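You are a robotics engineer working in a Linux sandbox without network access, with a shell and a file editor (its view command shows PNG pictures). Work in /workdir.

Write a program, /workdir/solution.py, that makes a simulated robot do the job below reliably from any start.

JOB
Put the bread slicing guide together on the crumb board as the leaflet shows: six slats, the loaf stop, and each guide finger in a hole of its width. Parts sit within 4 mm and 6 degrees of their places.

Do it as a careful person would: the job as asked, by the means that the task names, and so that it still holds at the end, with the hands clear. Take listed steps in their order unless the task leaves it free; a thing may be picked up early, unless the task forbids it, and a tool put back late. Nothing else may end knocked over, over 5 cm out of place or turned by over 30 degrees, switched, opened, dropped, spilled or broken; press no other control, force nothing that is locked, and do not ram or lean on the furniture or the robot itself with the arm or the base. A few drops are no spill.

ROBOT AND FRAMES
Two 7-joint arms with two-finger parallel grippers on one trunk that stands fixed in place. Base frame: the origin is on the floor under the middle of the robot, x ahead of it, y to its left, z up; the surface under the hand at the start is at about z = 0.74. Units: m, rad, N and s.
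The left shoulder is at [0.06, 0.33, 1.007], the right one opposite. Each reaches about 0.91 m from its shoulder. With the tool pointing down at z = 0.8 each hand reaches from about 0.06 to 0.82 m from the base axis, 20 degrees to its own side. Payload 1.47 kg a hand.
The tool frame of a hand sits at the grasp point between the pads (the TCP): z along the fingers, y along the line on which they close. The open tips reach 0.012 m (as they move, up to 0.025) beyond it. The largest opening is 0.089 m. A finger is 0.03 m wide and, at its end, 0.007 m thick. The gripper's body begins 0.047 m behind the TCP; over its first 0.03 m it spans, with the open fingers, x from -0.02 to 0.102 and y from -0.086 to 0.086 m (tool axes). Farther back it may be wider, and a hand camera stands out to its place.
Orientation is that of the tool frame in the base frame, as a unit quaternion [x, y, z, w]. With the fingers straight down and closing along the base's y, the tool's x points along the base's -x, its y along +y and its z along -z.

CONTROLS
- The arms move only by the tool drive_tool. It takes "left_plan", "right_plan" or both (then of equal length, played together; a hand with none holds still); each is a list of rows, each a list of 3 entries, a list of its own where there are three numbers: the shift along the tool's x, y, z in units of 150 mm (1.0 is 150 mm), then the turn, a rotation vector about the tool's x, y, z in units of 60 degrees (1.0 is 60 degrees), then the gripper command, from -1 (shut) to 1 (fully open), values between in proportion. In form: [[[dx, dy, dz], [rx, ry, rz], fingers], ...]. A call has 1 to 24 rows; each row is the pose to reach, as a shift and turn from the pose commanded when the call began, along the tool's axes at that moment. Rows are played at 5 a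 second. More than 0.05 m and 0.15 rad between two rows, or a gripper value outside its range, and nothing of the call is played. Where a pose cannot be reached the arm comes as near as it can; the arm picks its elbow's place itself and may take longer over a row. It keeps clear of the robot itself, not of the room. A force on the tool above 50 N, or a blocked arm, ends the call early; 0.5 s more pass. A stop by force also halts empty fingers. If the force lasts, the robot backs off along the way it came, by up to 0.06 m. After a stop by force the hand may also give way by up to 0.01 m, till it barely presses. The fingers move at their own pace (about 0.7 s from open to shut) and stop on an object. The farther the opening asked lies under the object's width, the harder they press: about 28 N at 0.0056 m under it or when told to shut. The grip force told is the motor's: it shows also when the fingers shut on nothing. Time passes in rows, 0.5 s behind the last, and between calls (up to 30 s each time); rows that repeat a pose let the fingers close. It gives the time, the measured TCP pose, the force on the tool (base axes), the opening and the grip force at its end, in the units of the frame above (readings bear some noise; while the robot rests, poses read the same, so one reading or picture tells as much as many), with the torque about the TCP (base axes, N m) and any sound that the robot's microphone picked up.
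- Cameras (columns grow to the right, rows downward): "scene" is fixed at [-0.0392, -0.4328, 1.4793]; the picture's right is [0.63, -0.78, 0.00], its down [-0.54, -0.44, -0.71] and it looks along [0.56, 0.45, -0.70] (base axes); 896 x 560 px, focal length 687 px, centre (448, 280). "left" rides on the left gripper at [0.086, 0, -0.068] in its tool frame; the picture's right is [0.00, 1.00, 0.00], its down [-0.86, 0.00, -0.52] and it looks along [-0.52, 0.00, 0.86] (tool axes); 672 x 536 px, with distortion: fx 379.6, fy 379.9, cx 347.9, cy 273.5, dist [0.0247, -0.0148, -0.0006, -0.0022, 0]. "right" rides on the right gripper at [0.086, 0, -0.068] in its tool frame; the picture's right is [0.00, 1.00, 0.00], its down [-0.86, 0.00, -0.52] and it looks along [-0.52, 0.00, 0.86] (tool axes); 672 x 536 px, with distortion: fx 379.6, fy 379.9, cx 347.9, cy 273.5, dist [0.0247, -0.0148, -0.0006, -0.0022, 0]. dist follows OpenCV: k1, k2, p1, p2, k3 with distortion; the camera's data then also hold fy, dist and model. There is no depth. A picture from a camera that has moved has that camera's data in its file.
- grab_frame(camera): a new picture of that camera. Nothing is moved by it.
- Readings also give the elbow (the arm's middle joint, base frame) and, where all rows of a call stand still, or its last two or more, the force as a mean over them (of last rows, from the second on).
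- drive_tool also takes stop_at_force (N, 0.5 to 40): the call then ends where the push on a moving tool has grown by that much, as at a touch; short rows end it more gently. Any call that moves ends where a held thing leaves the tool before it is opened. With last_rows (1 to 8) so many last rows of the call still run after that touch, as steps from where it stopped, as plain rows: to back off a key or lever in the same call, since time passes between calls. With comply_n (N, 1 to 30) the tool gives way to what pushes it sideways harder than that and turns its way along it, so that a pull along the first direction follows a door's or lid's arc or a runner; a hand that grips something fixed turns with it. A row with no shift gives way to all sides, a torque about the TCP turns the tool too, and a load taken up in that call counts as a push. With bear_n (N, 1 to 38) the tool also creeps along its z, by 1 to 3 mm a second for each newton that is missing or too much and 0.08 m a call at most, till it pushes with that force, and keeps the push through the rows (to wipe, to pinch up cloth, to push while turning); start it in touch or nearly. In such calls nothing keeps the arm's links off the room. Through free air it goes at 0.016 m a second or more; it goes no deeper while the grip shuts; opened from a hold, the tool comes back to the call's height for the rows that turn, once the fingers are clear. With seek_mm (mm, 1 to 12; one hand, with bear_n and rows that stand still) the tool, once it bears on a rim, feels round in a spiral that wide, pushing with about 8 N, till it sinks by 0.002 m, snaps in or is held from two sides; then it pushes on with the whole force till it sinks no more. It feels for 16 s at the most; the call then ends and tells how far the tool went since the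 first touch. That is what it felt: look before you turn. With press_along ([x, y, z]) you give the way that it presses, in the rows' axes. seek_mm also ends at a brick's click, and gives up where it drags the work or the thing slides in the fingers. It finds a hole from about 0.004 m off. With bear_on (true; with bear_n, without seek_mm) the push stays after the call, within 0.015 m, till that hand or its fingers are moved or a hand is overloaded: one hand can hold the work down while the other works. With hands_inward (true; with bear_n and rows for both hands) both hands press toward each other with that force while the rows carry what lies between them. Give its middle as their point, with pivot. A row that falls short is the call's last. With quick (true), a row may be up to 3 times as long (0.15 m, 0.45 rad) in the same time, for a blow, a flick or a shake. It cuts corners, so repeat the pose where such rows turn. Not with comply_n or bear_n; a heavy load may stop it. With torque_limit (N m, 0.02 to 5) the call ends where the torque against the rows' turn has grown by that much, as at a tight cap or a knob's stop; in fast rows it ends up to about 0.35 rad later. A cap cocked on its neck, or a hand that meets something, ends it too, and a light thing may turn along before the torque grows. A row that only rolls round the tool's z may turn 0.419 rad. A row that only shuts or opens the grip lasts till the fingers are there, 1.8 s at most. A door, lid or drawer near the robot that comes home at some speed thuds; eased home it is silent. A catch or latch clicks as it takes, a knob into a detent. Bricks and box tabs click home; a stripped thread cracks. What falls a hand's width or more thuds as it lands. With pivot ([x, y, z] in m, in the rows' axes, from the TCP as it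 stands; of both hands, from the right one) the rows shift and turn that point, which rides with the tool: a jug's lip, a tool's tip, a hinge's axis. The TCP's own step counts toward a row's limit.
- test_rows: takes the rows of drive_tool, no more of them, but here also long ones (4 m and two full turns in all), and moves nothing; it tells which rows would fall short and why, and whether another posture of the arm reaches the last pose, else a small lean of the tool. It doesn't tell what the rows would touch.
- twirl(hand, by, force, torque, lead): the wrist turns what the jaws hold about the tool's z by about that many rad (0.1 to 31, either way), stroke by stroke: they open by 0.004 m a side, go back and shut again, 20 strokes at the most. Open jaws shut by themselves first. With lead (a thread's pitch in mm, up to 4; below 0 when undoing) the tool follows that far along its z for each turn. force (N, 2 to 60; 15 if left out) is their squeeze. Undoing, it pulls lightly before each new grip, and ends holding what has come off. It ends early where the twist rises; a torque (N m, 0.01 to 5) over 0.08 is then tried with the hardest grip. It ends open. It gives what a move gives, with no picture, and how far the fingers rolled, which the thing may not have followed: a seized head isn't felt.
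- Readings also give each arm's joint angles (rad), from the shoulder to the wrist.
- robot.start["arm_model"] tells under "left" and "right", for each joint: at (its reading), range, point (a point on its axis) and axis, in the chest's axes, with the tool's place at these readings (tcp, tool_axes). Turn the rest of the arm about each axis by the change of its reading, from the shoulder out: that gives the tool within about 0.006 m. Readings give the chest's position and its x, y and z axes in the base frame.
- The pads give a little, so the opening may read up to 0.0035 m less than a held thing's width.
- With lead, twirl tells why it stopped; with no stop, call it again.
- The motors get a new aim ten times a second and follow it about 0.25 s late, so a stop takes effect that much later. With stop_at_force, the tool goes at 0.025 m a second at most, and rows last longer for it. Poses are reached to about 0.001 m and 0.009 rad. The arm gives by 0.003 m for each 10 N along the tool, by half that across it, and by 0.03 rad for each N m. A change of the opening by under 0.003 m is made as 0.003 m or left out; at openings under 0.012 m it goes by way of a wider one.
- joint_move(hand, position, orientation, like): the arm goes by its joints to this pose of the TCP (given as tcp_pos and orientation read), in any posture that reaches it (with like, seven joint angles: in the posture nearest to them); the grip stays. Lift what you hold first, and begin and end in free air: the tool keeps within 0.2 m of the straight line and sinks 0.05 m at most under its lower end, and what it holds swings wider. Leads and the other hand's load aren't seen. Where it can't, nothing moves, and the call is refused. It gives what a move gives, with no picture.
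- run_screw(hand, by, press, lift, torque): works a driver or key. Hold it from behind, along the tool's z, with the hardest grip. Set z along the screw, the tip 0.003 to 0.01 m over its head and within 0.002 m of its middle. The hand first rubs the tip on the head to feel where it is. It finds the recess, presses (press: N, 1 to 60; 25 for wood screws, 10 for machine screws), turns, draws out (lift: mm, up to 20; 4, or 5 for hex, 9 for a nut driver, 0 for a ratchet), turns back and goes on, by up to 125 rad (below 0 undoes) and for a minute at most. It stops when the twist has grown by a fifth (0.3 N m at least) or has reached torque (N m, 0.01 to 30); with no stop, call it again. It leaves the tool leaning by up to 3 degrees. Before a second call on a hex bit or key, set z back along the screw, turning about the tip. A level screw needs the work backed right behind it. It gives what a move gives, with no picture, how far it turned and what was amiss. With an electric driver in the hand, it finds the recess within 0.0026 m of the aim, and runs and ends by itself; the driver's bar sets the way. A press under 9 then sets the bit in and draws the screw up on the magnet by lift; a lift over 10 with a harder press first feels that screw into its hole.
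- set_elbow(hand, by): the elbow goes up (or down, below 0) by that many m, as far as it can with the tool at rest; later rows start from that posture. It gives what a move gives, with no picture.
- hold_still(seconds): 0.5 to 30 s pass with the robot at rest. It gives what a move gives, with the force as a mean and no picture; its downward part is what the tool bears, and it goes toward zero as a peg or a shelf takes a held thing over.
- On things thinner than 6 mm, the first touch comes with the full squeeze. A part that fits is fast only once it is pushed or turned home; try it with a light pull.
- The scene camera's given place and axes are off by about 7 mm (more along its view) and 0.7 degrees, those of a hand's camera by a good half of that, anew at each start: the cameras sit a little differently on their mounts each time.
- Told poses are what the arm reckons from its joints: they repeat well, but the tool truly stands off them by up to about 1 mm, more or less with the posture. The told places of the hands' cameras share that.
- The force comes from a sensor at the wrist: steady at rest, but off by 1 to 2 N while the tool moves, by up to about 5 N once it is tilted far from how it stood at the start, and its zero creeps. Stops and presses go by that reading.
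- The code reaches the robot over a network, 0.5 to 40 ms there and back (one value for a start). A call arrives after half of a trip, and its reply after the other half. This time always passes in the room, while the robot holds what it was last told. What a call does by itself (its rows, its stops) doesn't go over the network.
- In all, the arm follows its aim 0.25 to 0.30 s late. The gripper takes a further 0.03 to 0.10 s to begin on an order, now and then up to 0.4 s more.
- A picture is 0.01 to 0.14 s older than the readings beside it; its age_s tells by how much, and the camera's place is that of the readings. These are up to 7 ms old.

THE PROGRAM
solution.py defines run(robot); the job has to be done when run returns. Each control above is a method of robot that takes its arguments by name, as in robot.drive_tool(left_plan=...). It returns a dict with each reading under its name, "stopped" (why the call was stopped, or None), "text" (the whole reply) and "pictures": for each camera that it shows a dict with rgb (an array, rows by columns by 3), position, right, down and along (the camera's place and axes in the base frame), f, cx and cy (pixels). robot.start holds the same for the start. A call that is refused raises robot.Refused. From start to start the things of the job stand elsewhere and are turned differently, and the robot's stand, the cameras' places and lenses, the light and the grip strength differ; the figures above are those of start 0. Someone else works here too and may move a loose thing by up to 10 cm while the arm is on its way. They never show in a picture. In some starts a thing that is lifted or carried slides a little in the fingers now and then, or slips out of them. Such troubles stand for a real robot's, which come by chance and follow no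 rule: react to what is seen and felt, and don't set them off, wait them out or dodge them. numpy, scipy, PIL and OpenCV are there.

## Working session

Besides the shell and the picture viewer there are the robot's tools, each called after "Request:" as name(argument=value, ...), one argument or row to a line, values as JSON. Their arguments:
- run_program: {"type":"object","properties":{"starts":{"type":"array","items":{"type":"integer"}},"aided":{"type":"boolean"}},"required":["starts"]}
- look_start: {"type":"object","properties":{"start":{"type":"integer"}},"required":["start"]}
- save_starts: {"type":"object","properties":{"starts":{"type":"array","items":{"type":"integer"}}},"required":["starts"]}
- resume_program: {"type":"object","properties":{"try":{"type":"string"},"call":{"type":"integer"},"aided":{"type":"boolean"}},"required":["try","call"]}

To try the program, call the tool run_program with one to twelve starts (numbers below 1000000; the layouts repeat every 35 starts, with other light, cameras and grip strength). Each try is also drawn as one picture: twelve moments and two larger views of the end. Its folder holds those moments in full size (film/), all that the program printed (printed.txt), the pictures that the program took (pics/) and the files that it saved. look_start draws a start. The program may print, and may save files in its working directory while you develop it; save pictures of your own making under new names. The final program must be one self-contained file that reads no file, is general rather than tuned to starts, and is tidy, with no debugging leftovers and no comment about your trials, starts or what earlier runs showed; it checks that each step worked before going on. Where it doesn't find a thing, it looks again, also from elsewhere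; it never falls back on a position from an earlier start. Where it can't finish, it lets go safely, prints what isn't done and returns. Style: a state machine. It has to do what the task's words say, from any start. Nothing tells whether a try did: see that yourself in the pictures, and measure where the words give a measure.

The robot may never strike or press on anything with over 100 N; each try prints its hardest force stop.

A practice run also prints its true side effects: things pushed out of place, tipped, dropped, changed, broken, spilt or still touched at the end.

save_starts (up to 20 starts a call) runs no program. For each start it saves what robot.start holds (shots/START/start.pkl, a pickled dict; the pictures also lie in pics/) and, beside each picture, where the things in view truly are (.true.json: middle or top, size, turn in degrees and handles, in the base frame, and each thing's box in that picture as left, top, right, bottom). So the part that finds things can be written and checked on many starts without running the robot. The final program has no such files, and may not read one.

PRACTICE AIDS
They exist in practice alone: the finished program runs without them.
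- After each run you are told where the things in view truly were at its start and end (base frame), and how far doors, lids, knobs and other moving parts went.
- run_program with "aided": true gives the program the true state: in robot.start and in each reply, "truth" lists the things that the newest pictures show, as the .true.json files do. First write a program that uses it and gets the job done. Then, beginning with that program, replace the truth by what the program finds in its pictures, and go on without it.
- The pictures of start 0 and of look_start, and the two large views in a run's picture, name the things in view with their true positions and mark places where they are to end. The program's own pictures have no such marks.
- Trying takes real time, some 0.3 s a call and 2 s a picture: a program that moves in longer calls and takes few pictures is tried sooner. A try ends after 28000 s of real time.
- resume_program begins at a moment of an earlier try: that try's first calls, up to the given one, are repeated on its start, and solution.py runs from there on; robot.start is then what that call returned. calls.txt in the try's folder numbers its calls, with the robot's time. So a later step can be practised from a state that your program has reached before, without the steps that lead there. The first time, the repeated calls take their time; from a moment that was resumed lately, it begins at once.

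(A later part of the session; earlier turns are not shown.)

Request:
run_program(
  starts=[1,3],
  aided=true,
)

```text
start 1: the program ran to its end; ended at 70 s after 42 calls; force stops 0; side effects: none; picture: runs/006_start1/film.png
truly, at the start (base frame, m): crumb board middle [0.645, 0.173, 0.756], turned -86.0 degrees; board slat middle [0.477, 0.178, 0.746], turned 38.0 degrees; board slat middle [0.568, -0.105, 0.746], turned -4.0 degrees; board slat middle [0.458, 0.4, 0.746], turned 170.0 degrees; board slat middle [0.478, 0.026, 0.746], turned 146.0 degrees; board slat middle [0.543, 0.404, 0.746], turned 9.0 degrees; board slat middle [0.554, -0.219, 0.746], turned -91.0 degrees; loaf stop middle [0.803, 0.082, 0.78], turned 11.0 degrees; narrow guide finger middle [0.755, -0.131, 0.798], turned -95.0 degrees; narrow guide finger middle [0.704, -0.067, 0.798], turned -95.0 degrees; medium guide finger middle [0.76, -0.072, 0.798], turned -95.0 degrees; medium guide finger middle [0.75, -0.191, 0.798], turned -95.0 degrees; wide guide finger middle [0.694, -0.186, 0.798], turned -95.0 degrees; wide guide finger middle [0.699, -0.126, 0.798], turned -95.0 degrees; narrow guide finger middle [0.633, 0.421, 0.798], turned -78.0 degrees; narrow guide finger middle [0.687, 0.432, 0.798], turned -78.0 degrees
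truly, at the end (base frame, m): crumb board middle [0.645, 0.173, 0.756], turned -86.0 degrees; board slat middle [0.477, 0.178, 0.746], turned 38.0 degrees; board slat middle [0.568, -0.105, 0.746], turned -4.0 degrees; board slat middle [0.458, 0.4, 0.746], turned 170.0 degrees; board slat middle [0.478, 0.026, 0.746], turned 146.0 degrees; board slat middle [0.543, 0.404, 0.746], turned 9.0 degrees; board slat middle [0.554, -0.219, 0.746], turned -91.0 degrees; loaf stop middle [0.803, 0.082, 0.78], turned 11.0 degrees; narrow guide finger middle [0.755, -0.131, 0.798], turned -95.0 degrees; narrow guide finger middle [0.704, -0.067, 0.798], turned -95.0 degrees; medium guide finger middle [0.76, -0.072, 0.798], turned -95.0 degrees; medium guide finger middle [0.75, -0.191, 0.798], turned -95.0 degrees; wide guide finger middle [0.694, -0.186, 0.798], turned -95.0 degrees; wide guide finger middle [0.699, -0.126, 0.798], turned -95.0 degrees; narrow guide finger middle [0.633, 0.421, 0.798], turned -78.0 degrees; narrow guide finger middle [0.687, 0.432, 0.798], turned -78.0 degrees
left [-0.257 -0.599 -0.012  2.532 -0.009  0.663  0.003] None 2.1283795833587646
right [-0.257 -0.604 -0.007  2.541 -0.003  0.656  0.003] None 2.0796382427215576
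left 0.5272683653484578 [-0.152  0.269 -0.002  1.653  0.124  0.689 -0.225]
left 0.5021437475455637 [ 0.169  0.175  0.187  1.782 -0.056  0.642  0.035]
left 0.3342022490150107 [ 0.272 -0.522  0.202  2.47   0.188  0.648 -0.147]
right 0.5256096661985458 [-0.154  0.272  0.002  1.651  0.122  0.689 -0.22 ]
right 0.5008513609496693 [ 0.171  0.176  0.19   1.789 -0.065  0.644  0.044]
right 0.3325744283956832 [ 0.278 -0.527  0.204  2.485  0.19   0.628 -0.143]
board 0.64951086 0.6440000000000005 0.16800000000000093 93.0
left [0.611 0.118 0.944] 0.5467980818281526 [ 0.375  0.428 -0.009  1.536  0.003  1.183 -1.812]
left [0.635 0.172 0.919] 0.4556514093272335 [ 0.546  0.26  -0.291  1.995  0.141  0.546 -0.098]
left [0.639 0.227 0.944] 0.5444723845629214 [ 0.677  0.492 -0.639  1.546  0.305  1.206  1.618]
right [0.611 0.067 0.943] 0.6300062690783477 [ 0.354  0.908  0.599  0.862 -0.461  1.477  1.995]
right [0.635 0.162 0.918] 0.6120837574674222 [ 0.281  0.986  0.824  1.047 -0.794  1.016  0.326]
right [0.539 0.151 0.943] 0.6300060381423733 [ 0.393  1.042  1.031  0.819 -0.834  1.597 -1.534]
0.7 0.6320070410453799 (np.float64(0.0017722382712281972), np.float64(0.008197562774907102)) [ 2.51  -1.129 -2.3    0.82  -0.747  1.424  0.244]
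0.71 0.6418827704381113 (np.float64(0.0008625121679947356), np.float64(0.0038771629369799875)) [ 2.58  -1.189 -2.32   0.663 -0.75   1.477  0.213]
0.715 0.6468220671191907 (np.float64(0.0005532693311133257), np.float64(0.0038771629369799875)) [ 2.651 -1.25  -2.337  0.504 -0.752  1.529  0.169]
0.72 0.6517622895191819 (np.float64(0.0014135969099596255), np.float64(0.011132971421872213)) [ 2.737 -1.274 -2.553  0.386 -0.565  1.534  0.101]
0.725 0.656703416746202 (np.float64(0.006457005847608631), np.float64(0.011132971421872213)) [ 2.735 -1.274 -2.553  0.387 -0.565  1.534  0.101]

start 3: the program ran to its end; ended at 69 s after 42 calls; force stops 0; side effects: none; picture: runs/006_start3/film.png
truly, at the start (base frame, m): crumb board middle [0.588, -0.014, 0.756], turned -90.0 degrees; board slat middle [0.401, -0.021, 0.746], turned 160.0 degrees; board slat middle [0.402, -0.201, 0.746], turned 171.0 degrees; board slat middle [0.478, 0.288, 0.746], turned -90.0 degrees; board slat middle [0.488, -0.25, 0.746], turned -12.0 degrees; board slat middle [0.525, 0.422, 0.746], turned 14.0 degrees; board slat middle [0.547, -0.253, 0.746], turned 0.0 degrees; loaf stop middle [0.719, 0.055, 0.78], turned 2.0 degrees; narrow guide finger middle [0.712, -0.304, 0.798], turned -83.0 degrees; narrow guide finger middle [0.65, -0.251, 0.798], turned -83.0 degrees; medium guide finger middle [0.705, -0.245, 0.798], turned -83.0 degrees; medium guide finger middle [0.72, -0.364, 0.798], turned -83.0 degrees; wide guide finger middle [0.664, -0.371, 0.798], turned -83.0 degrees; wide guide finger middle [0.657, -0.311, 0.798], turned -83.0 degrees; narrow guide finger middle [0.675, 0.255, 0.798], turned -86.0 degrees; narrow guide finger middle [0.731, 0.258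, 0.798], turned -86.0 degrees
truly, at the end (base frame, m): crumb board middle [0.588, -0.014, 0.756], turned -90.0 degrees; board slat middle [0.401, -0.021, 0.746], turned 160.0 degrees; board slat middle [0.402, -0.201, 0.746], turned 171.0 degrees; board slat middle [0.488, -0.25, 0.746], turned -12.0 degrees; board slat middle [0.525, 0.422, 0.746], turned 14.0 degrees; board slat middle [0.547, -0.253, 0.746], turned 0.0 degrees; loaf stop middle [0.719, 0.055, 0.78], turned 2.0 degrees; narrow guide finger middle [0.712, -0.304, 0.798], turned -83.0 degrees; narrow guide finger middle [0.65, -0.251, 0.798], turned -83.0 degrees; medium guide finger middle [0.705, -0.245, 0.798], turned -83.0 degrees; medium guide finger middle [0.72, -0.364, 0.798], turned -83.0 degrees; wide guide finger middle [0.664, -0.371, 0.798], turned -83.0 degrees; wide guide finger middle [0.657, -0.311, 0.798], turned -83.0 degrees; narrow guide finger middle [0.731, 0.258, 0.798], turned -86.0 degrees; wide guide finger middle [0.668, 0.375, 0.798], turned -86.0 degrees; oiling block middle [0.699, 0.317, 0.754], turned -86.0 degrees
left [-0.244 -0.6   -0.019  2.531 -0.026  0.667  0.021] None 2.123203754425049
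right [-0.25  -0.599 -0.014  2.534 -0.014  0.667  0.014] None 2.0926382541656494
left 0.5272218389865689 [-0.138  0.267 -0.019  1.655  0.147  0.684 -0.246]
left 0.5021420766269763 [ 0.19   0.18   0.164  1.778 -0.054  0.642  0.035]
left 0.3341983912152336 [ 0.262 -0.524  0.211  2.464  0.197  0.656 -0.15 ]
right 0.5253176574833424 [-0.141  0.262 -0.009  1.663  0.117  0.677 -0.222]
right 0.5005161470201736 [ 0.176  0.175  0.183  1.784 -0.056  0.646  0.042]
right 0.3322643012982116 [ 0.278 -0.529  0.199  2.482  0.188  0.642 -0.148]
board 0.6542384 0.5920000000000004 -0.011999999999999234 90.0
left [ 0.546 -0.05   0.944] 0.5713799033199501 [ 0.555  0.529  0.148  1.393 -0.079  1.225 -1.758]
left [ 0.584 -0.006  0.919] 0.4814005765488091 [ 0.719  0.339 -0.164  1.869  0.089  0.593 -0.059]
left [0.605 0.046 0.944] 0.5693990054303474 [ 0.859  0.571 -0.525  1.398  0.293  1.248  1.644]
right [ 0.605 -0.069  0.943] 0.5594562559101326 [-0.01   0.553  0.614  1.461 -0.332  1.23   2.007]
right [ 0.582 -0.016  0.918] 0.4678972948505554 [-0.354  0.508  1.005  1.897 -0.686  0.689  0.461]
right [0.547 0.025 0.943] 0.5572600687795833 [-0.178  0.871  1.267  1.424 -0.824  1.438 -1.356]
0.7 0.6319778556247045 (np.float64(0.0007972690015531626), np.float64(0.0022547854955762524)) [ 2.498 -1.143 -2.255  0.813 -0.794  1.438  0.264]
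0.71 0.6418535736443322 (np.float64(0.0005538172320545167), np.float64(0.005200482159002171)) [ 2.574 -1.204 -2.272  0.653 -0.799  1.489  0.222]
0.715 0.6467928648338661 (np.float64(0.00044706941611712635), np.float64(0.0071463357656902865)) [ 2.634 -1.253 -2.285  0.52  -0.796  1.531  0.18 ]
0.72 0.6517330818671092 (np.float64(0.003429760747652098), np.float64(0.004059750664919112)) [ 2.719 -1.314 -2.323  0.346 -0.785  1.585  0.124]
0.725 0.6566742038484532 (np.float64(0.008650390263799648), np.float64(0.004059750664919112)) [ 2.714 -1.307 -2.323  0.36  -0.785  1.581  0.127]
```

```bash
cd /workdir && ls -la . src && cat src/p1_geom.py
```

```text
.:
total 116
drwxr-xr-x  7 agent agent  4096 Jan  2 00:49 .
drwxr-xr-x 22 root  root   4096 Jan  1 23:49 ..
-rw-r--r--  1 agent agent  4732 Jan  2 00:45 ba.py
-rw-r--r--  1 agent agent   625 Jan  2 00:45 cal0.pkl
-rw-r--r--  1 agent agent  1466 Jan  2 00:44 col.py
-rw-r--r--  1 agent agent  1796 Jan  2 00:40 explib.py
-rw-r--r--  1 agent agent  1046 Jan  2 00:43 g.py
-rw-r--r--  1 agent agent  1362 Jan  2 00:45 lf.py
-rw-r--r--  1 agent agent   568 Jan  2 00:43 mont.py
drwxr-xr-x  2 agent agent  4096 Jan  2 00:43 pics
drwxr-xr-x  7 agent agent  4096 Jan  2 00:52 runs
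drwxr-xr-x 37 agent agent  4096 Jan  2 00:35 shots
-rw-r--r--  1 agent agent 34589 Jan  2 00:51 solution.py
drwxr-xr-x  2 agent agent  4096 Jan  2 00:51 src
drwxr-xr-x  3 agent agent  4096 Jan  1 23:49 start0
-rw-r--r--  1 agent agent  1787 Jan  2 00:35 survey.py
-rw-r--r--  1 agent agent  1454 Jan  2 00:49 t1.py
-rw-r--r--  1 agent agent  2000 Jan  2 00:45 tri.py
-rw-r--r--  1 agent agent   747 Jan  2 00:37 vis0.py

src:
total 56
drwxr-xr-x 2 agent agent  4096 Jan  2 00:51 .
drwxr-xr-x 7 agent agent  4096 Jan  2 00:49 ..
-rw-r--r-- 1 agent agent  2121 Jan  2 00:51 exp_survey.py
-rw-r--r-- 1 agent agent  5209 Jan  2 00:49 p1_geom.py
-rw-r--r-- 1 agent agent  9175 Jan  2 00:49 p2_models.py
-rw-r--r-- 1 agent agent 13747 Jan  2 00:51 p3_vision.py
-rw-r--r-- 1 agent agent  4337 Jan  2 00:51 p4_hand.py
"""Puts the bread slicing guide together: slats, loaf stop, then the two rows of guide fingers.

The hand cameras find the things and are calibrated on the board. A planner chooses hand and grasp
for each part, and a state machine (class Job) fetches, seats and checks one part after the other.
Lengths are in m, angles in rad, and poses are 4 x 4 matrices in the base frame unless named otherwise.
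"""
import itertools
from collections import namedtuple

import cv2
import numpy as np
from scipy.spatial.transform import Rotation


# ---------------------------------------------------------------- geometry

UP = np.array([0.0, 0.0, 1.0])


def pose(shift=(0, 0, 0), turn=(0, 0, 0)):
    """Pose, or stack of poses, from a shift and a rotation vector."""
    shift, turn = np.broadcast_arrays(np.asarray(shift, float), np.asarray(turn, float))
    result = np.zeros(shift.shape[:-1] + (4, 4))
    rotations = Rotation.from_rotvec(turn.reshape(-1, 3).copy()).as_matrix()
    result[..., :3, :3] = rotations.reshape(shift.shape + (3,))
    result[..., :3, 3] = shift
    result[..., 3, 3] = 1
    return result


def frame(x_axis, y_axis, z_axis, origin):
    columns = np.stack(np.broadcast_arrays(x_axis, y_axis, z_axis, origin), -1)
    result = np.zeros(columns.shape[:-2] + (4, 4))
    result[..., :3, :] = columns
    result[..., 3, 3] = 1
    return result


def invert(poses):
    result = np.zeros_like(poses)
    result[..., :3, :3] = np.swapaxes(poses[..., :3, :3], -1, -2)
    result[..., :3, 3:] = -result[..., :3, :3] @ poses[..., :3, 3:]
    result[..., 3, 3] = 1
    return result


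def carry(place, points):
    return points @ place[:3, :3].T + place[:3, 3]


def shifted(poses, shift):
    result = poses.copy()
    result[..., :3, 3] += shift
    return result


def turn_of(poses):
    return Rotation.from_matrix(poses[..., :3, :3]).as_rotvec()


def difference(first, second):
    """Distance and angle between two poses."""
    step = invert(first) @ second
    return length(step[..., :3, 3]), length(turn_of(step))


def length(vectors):
    return np.linalg.norm(vectors, axis=-1)


def unit(vectors):
    return vectors / np.maximum(length(vectors)[..., None], 1e-12)


def dot(first, second):
    return (first * second).sum(-1)


def wrap(angle):
    return (angle + np.pi) % (2 * np.pi) - np.pi


class Boxes(namedtuple("Boxes", "poses halves colours")):
    """A set of boxes: their poses, half sizes and colour classes."""

    @staticmethod
    def join(sets):
        return Boxes(*(np.concatenate(field) for field in zip(*sets)))

    @staticmethod
    def spanning(spans, colour):
        """Boxes along the axes, each given as (x0, x1, y0, y1, z0, z1)."""
        spans = np.reshape(spans, (-1, 3, 2))
        return Boxes(pose(spans.mean(2)), np.ptp(spans, axis=2) / 2, np.full(len(spans), colour))

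    def at(self, place):
        return self._replace(poses=place @ self.poses)

    def grown(self, margin):
        return self._replace(halves=self.halves + margin)

    def entries(self, origin, targets):
        """Where the rays to the targets enter each box: 1 is at the target, infinity is a miss."""
        inverse = invert(self.poses)
        start = (inverse[:, :3, :3] @ origin + inverse[:, :3, 3])[:, None]
        way = (targets - origin) @ self.poses[:, :3, :3]
        way[np.abs(way) < 1e-9] = 1e-9
        middle, half = -start / way, self.halves[:, None] / np.abs(way)
        enter, leave = (middle - half).max(2), (middle + half).min(2)
        return np.where((enter < leave) & (leave > 0), enter, np.inf).T

    def gaps(self, poses, halves, enough=0.03):
        """Least gap from these boxes to others, whose poses may be stacked in any shape."""
        shape = poses.shape[:-2]
        halves = np.broadcast_to(halves, shape + (3,)).reshape(-1, 3)
        poses = poses.reshape(-1, 4, 4)
        least = np.full(len(poses), enough)
        radii = length(halves)
        for inverse, own in zip(invert(self.poses), self.halves):
            centres = carry(inverse, poses[:, :3, 3])
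            near = np.flatnonzero(length(np.maximum(np.abs(centres) - own, 0)) - radii < least)
            if len(near):
                gap = separation(own, centres[near], inverse[:3, :3] @ poses[near, :3, :3], halves[near])
                least[near] = np.minimum(least[near], gap)
        return least.reshape(shape)


def separation(own, centres, rotations, halves):
    """Widest gap along the separating axes between a box at the origin and each of some others."""
    sizes = np.abs(rotations)
    first = np.abs(centres) - own - (sizes @ halves[..., None])[..., 0]
    second = np.abs((centres[:, None] @ rotations)[:, 0]) - own @ sizes - halves
    a, b = [1, 2, 0], [2, 0, 1]
    apart = np.abs(centres[:, b, None] * rotations[:, a] - centres[:, a, None] * rotations[:, b])
    taken = (own[a, None] * sizes[:, b] + own[b, None] * sizes[:, a]
             + halves[:, None, a] * sizes[:, :, b] + halves[:, None, b] * sizes[:, :, a])
    sine = np.sqrt(np.maximum(1 - rotations ** 2, 0))
    crossed = np.where(sine > 0.05, (apart - taken) / np.maximum(sine, 0.05), -1)
    return np.maximum(np.maximum(first, second).max(1), crossed.max((1, 2)))
```

```bash
cd /workdir && cat src/p2_models.py
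```

```text
# ---------------------------------------------------------------- the things

TABLE_Z = 0.74
UNSEEN, BLUE, BROWN, WOOD, PALE, BLACK = range(6)


class Kind:
    """Shape and colour of a sort of thing, in a frame at its middle.

    Its outline is a box, with the edges of its two z faces chamfered.
    """

    def __init__(self, name, size, colour, chamfer=0.0, spans=None):
        self.name, self.colour = name, colour
        self.half = np.array(size) / 2
        signs = np.array(list(itertools.product((-1, 1), repeat=3)))
        self.corners = np.vstack([signs * (self.half - [chamfer, chamfer, 0]),
                                  signs * (self.half - [0, 0, chamfer])])
        self.boxes = Boxes.spanning(spans or np.stack([-self.half, self.half], 1), colour)
        turns = pose(turn=np.pi * np.vstack([np.zeros(3), np.eye(3)]))
        square = size[0] == size[1]
        self.symmetries = np.vstack([turns, turns @ pose(turn=UP * np.pi / 2)]) if square else turns

    def standing(self, x, y, yaw):
        """Its pose when it stands on the table."""
        return pose((x, y, TABLE_Z + self.half[2]), UP * yaw)


SLAT = Kind("slat", (0.024, 0.135, 0.012), BROWN, 0.002)
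STOP = Kind("loaf stop", (0.012, 0.135, 0.080), BROWN, 0.002)
NARROW = Kind("narrow guide finger", (0.012, 0.012, 0.105), WOOD, 0.0015)
MEDIUM = Kind("medium guide finger", (0.018, 0.012, 0.105), WOOD, 0.0015)
WIDE = Kind("wide guide finger", (0.026, 0.012, 0.105), WOOD, 0.0015)
FINGERS = (NARROW, MEDIUM, WIDE)
RACK = Kind("rack", (0.180, 0.094, 0.026), PALE)
BOARD = Kind("crumb board", (0.280, 0.184, 0.032), WOOD, spans=[
    (-0.14, 0.14, 0.060, 0.092, -0.016, 0.016), (-0.14, 0.14, -0.092, -0.060, -0.016, 0.016),
    (-0.14, -0.13, -0.06, 0.06, -0.016, 0.004), (0.13, 0.14, -0.06, 0.06, -0.016, 0.004),
    (-0.13, 0.13, -0.06, 0.06, -0.016, -0.008)])
LEAFLET = Kind("leaflet", (0.004, 0.420, 0.300), PALE)
LEAFLET_LEAN = np.radians(28)

# The board's seats, in its own frame; the loaf stop is at its -x end.
PLAY = 0.0004
STOP_X, STOP_FLOOR = -0.119, -0.008
NOTCH_XS, NOTCH_FLOOR, RAIL_Y = (-0.088, -0.049, -0.010, 0.029, 0.068, 0.107), 0.004, 0.060
HOLES = ((-0.101, NARROW), (-0.085, NARROW), (-0.066, MEDIUM), (-0.044, MEDIUM), (-0.018, WIDE), (0.012, WIDE))
HOLE_Y, HOLE_FLOOR = 0.080, -0.006
RACK_HOLES, RACK_FLOOR = list(itertools.product((-0.06, 0.0, 0.06), (-0.028, 0.028))), -0.007


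class Thing:
    """Something on the table. A part also knows the seat that it sits in, if any."""

    def __init__(self, kind, place, seat=None):
        self.kind, self.pose, self.seat = kind, place, seat
        self.failures = 0

    @property
    def boxes(self):
        return self.kind.boxes.at(self.pose)

    @property
    def position(self):
        return self.pose[:3, 3]


class Seat:
    """A place for a part in the board or in a rack. The board's seats carry their step of the leaflet."""

    def __init__(self, holder, kind, x, y, floor, step=None):
        self.holder, self.kind, self.step = holder, kind, step
        self.local = pose((x, y, floor + kind.half[2]))
        self.depth = holder.kind.half[2] - floor

    @property
    def pose(self):
        return self.holder.pose @ self.local


def board_seats(board):
    seats = [Seat(board, SLAT, x, 0, NOTCH_FLOOR, step=2) for x in NOTCH_XS]
    seats.append(Seat(board, STOP, STOP_X, 0, STOP_FLOOR, step=3))
    for step, side in ((4, 1), (5, -1)):
        seats += [Seat(board, kind, x, side * HOLE_Y, HOLE_FLOOR, step) for x, kind in HOLES]
    return seats


def board_edges():
    """Points on the edges of the rails' top faces, with the direction that leads off the face."""
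    end, side = BOARD.half[:2]
    lines = [((-end, side), (end, side)), ((end, side), (end, RAIL_Y)), ((-end, RAIL_Y), (-end, side))]
    for x, kind in HOLES:
        dx, dy = kind.half[:2] + PLAY
        ring = [(x - dx, HOLE_Y - dy), (x + dx, HOLE_Y - dy), (x + dx, HOLE_Y + dy), (x - dx, HOLE_Y + dy)]
        lines += zip(ring, ring[1:] + ring[:1])
    for x, kind in [(STOP_X, STOP)] + [(x, SLAT) for x in NOTCH_XS]:
        dx, dy = kind.half[:2] + PLAY
        notch = [(x + dx, RAIL_Y), (x + dx, dy), (x - dx, dy), (x - dx, RAIL_Y)]
        lines += zip(notch, notch[1:])
    lines = np.concatenate([np.array(lines), np.full((len(lines), 2, 1), BOARD.half[2])], 2)
    points, ways = along_lines(lines[:, 0], lines[:, 1], 0.004)
    outward = np.cross(UP, ways)
    mirror = np.array([1, -1, 1])
    return tuple(np.vstack([half, half * mirror]) for half in (points, ways, outward))


def along_lines(starts, ends, spacing):
    """Evenly spread points inside some line segments, and the direction of the line at each."""
    counts = np.maximum((length(ends - starts) / spacing).astype(int), 1)
    line = np.repeat(np.arange(len(counts)), counts)
    share = np.concatenate([np.arange(1, count + 1) / (count + 1) for count in counts])
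    return starts[line] + share[:, None] * (ends - starts)[line], unit(ends - starts)[line]


BOARD_EDGES = board_edges()


# ---------------------------------------------------------------- the robot's body

MAX_OPENING = 0.089
PAD_HALF_WIDTH, PAD_LENGTH = 0.015, 0.039
CAMERA_PITCH = np.radians(31.12)
UPPER_ARM, FOREARM = np.hypot(0.293, 0.0525), np.hypot(0.3425, 0.0775)
UPPER_ARM_BEND, FOREARM_BEND = np.arctan2(0.0525, 0.293), np.arctan2(0.0775, 0.3425)
WRIST_OFFSET, WRIST_TO_TCP = 0.076, 0.247
MAX_STRETCH, MAX_ROLL = 0.640, 2.92
FINGERS_DOWN = pose(turn=(0, np.pi, 0))
PALM = Boxes.spanning([(-0.022, 0.031, -0.051, 0.051, -0.075, -0.047),
                       (-0.034, 0.037, -0.051, 0.051, -0.150, -0.075),
                       (-0.056, -0.030, -0.022, 0.022, -0.119, -0.077),
                       (0.037, 0.085, -0.006, 0.006, -0.122, -0.083),
                       (-0.043, 0.043, -0.043, 0.043, -0.290, -0.150)], BLACK)
CAMERA_HOUSING = Boxes(pose([(0.093, 0, -0.080)], (0, -CAMERA_PITCH, 0)), np.full((1, 3), 0.0135), np.array([BLACK]))


def tip_of(opening):
    """How far the fingertips stand out beyond the TCP; they swing on links."""
    return np.sqrt(0.055 ** 2 - (opening / 2 - 0.009) ** 2) - 0.030


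def jaw_boxes(opening):
    """Pads (the first two boxes), finger backs and links, in the tool frame."""
    inner, tip = opening / 2, tip_of(opening)
    swing = np.arcsin((inner - 0.009) / 0.055)
    pivot, joint = np.array([0, 0.035, -0.091]), np.array([0, inner + 0.009, tip - 0.046])
    knee = pivot + 0.051 * np.array([0, np.sin(swing + 0.40), np.cos(swing + 0.40)])
    sets = [Boxes.spanning([(-0.0155, 0.0155, inner, inner + 0.007, tip - PAD_LENGTH, tip)], BLACK),
            Boxes.spanning([(-0.008, 0.008, inner, inner + 0.013, tip - 0.045, tip - 0.009)], BLACK)]
    for start, end, half_width in ((joint, np.array([0, 0.02, -0.076]), 0.014), (joint, knee, 0.012), (knee, pivot, 0.007)):
        way = unit(end - start)
        place = frame([1, 0, 0], np.cross(way, [1, 0, 0]), way, (start + end) / 2)
        half = np.array([[half_width, 0.007, length(end - start) / 2 + 0.005]])
        sets.append(Boxes(place[None], half, np.array([BLACK])))
    return Boxes.join([boxes.at(side) for boxes in sets for side in (np.eye(4), pose(turn=UP * np.pi))])


def tool_pose(position, heading, lean=0.0):
    """Tool pose with the camera toward the heading, and the fingers leaning that way from straight down."""
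    return pose(position, UP * (heading + np.pi)) @ FINGERS_DOWN @ pose(turn=(0, lean, 0))


class Posture:
    """The arm with its elbow up, at a stack of tool poses."""

    def __init__(self, shoulder, tools):
        axis = tools[..., :3, 2]
        flange = tools[..., :3, 3] - WRIST_TO_TCP * axis
        forearm = unit(flange - shoulder)
        for _ in range(6):
            offset = unit(forearm - dot(forearm, axis)[..., None] * axis)
            self.wrist = flange - WRIST_OFFSET * offset
            span = self.wrist - shoulder
            self.stretch = length(span)
            ahead = unit(span * [1, 1, 0])
            rise = np.arcsin(span[..., 2] / self.stretch)
            upper = rise + corner_angle(UPPER_ARM, self.stretch, FOREARM)
            lower = rise - corner_angle(FOREARM, self.stretch, UPPER_ARM) - FOREARM_BEND
            forearm = np.cos(lower)[..., None] * ahead + np.sin(lower)[..., None] * UP
        self.heading = np.arctan2(ahead[..., 1], ahead[..., 0])
        self.lean = np.pi / 2 - upper - UPPER_ARM_BEND
        self.fold = upper + UPPER_ARM_BEND - lower
        self.bend = np.arccos(np.clip(dot(forearm, axis), -1, 1))
        self.roll = np.arctan2(dot(offset, tools[..., :3, 1]), dot(offset, tools[..., :3, 0]))
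        self.reachable = ((self.stretch < MAX_STRETCH) & (self.stretch > 0.2) & (np.abs(self.roll) < MAX_ROLL)
                          & (self.bend > 0.25) & (self.bend < 2.2))

    def joints(self, side):
        """Joint angles of the left (side 1) or right (side -1) arm."""
        return [float(angle) for angle in (-side * self.heading, self.lean, 0, self.fold, 0, self.bend, side * self.roll)]


def corner_angle(first, second, opposite):
    return np.arccos(np.clip((first ** 2 + second ** 2 - opposite ** 2) / (2 * first * second), -1, 1))
```

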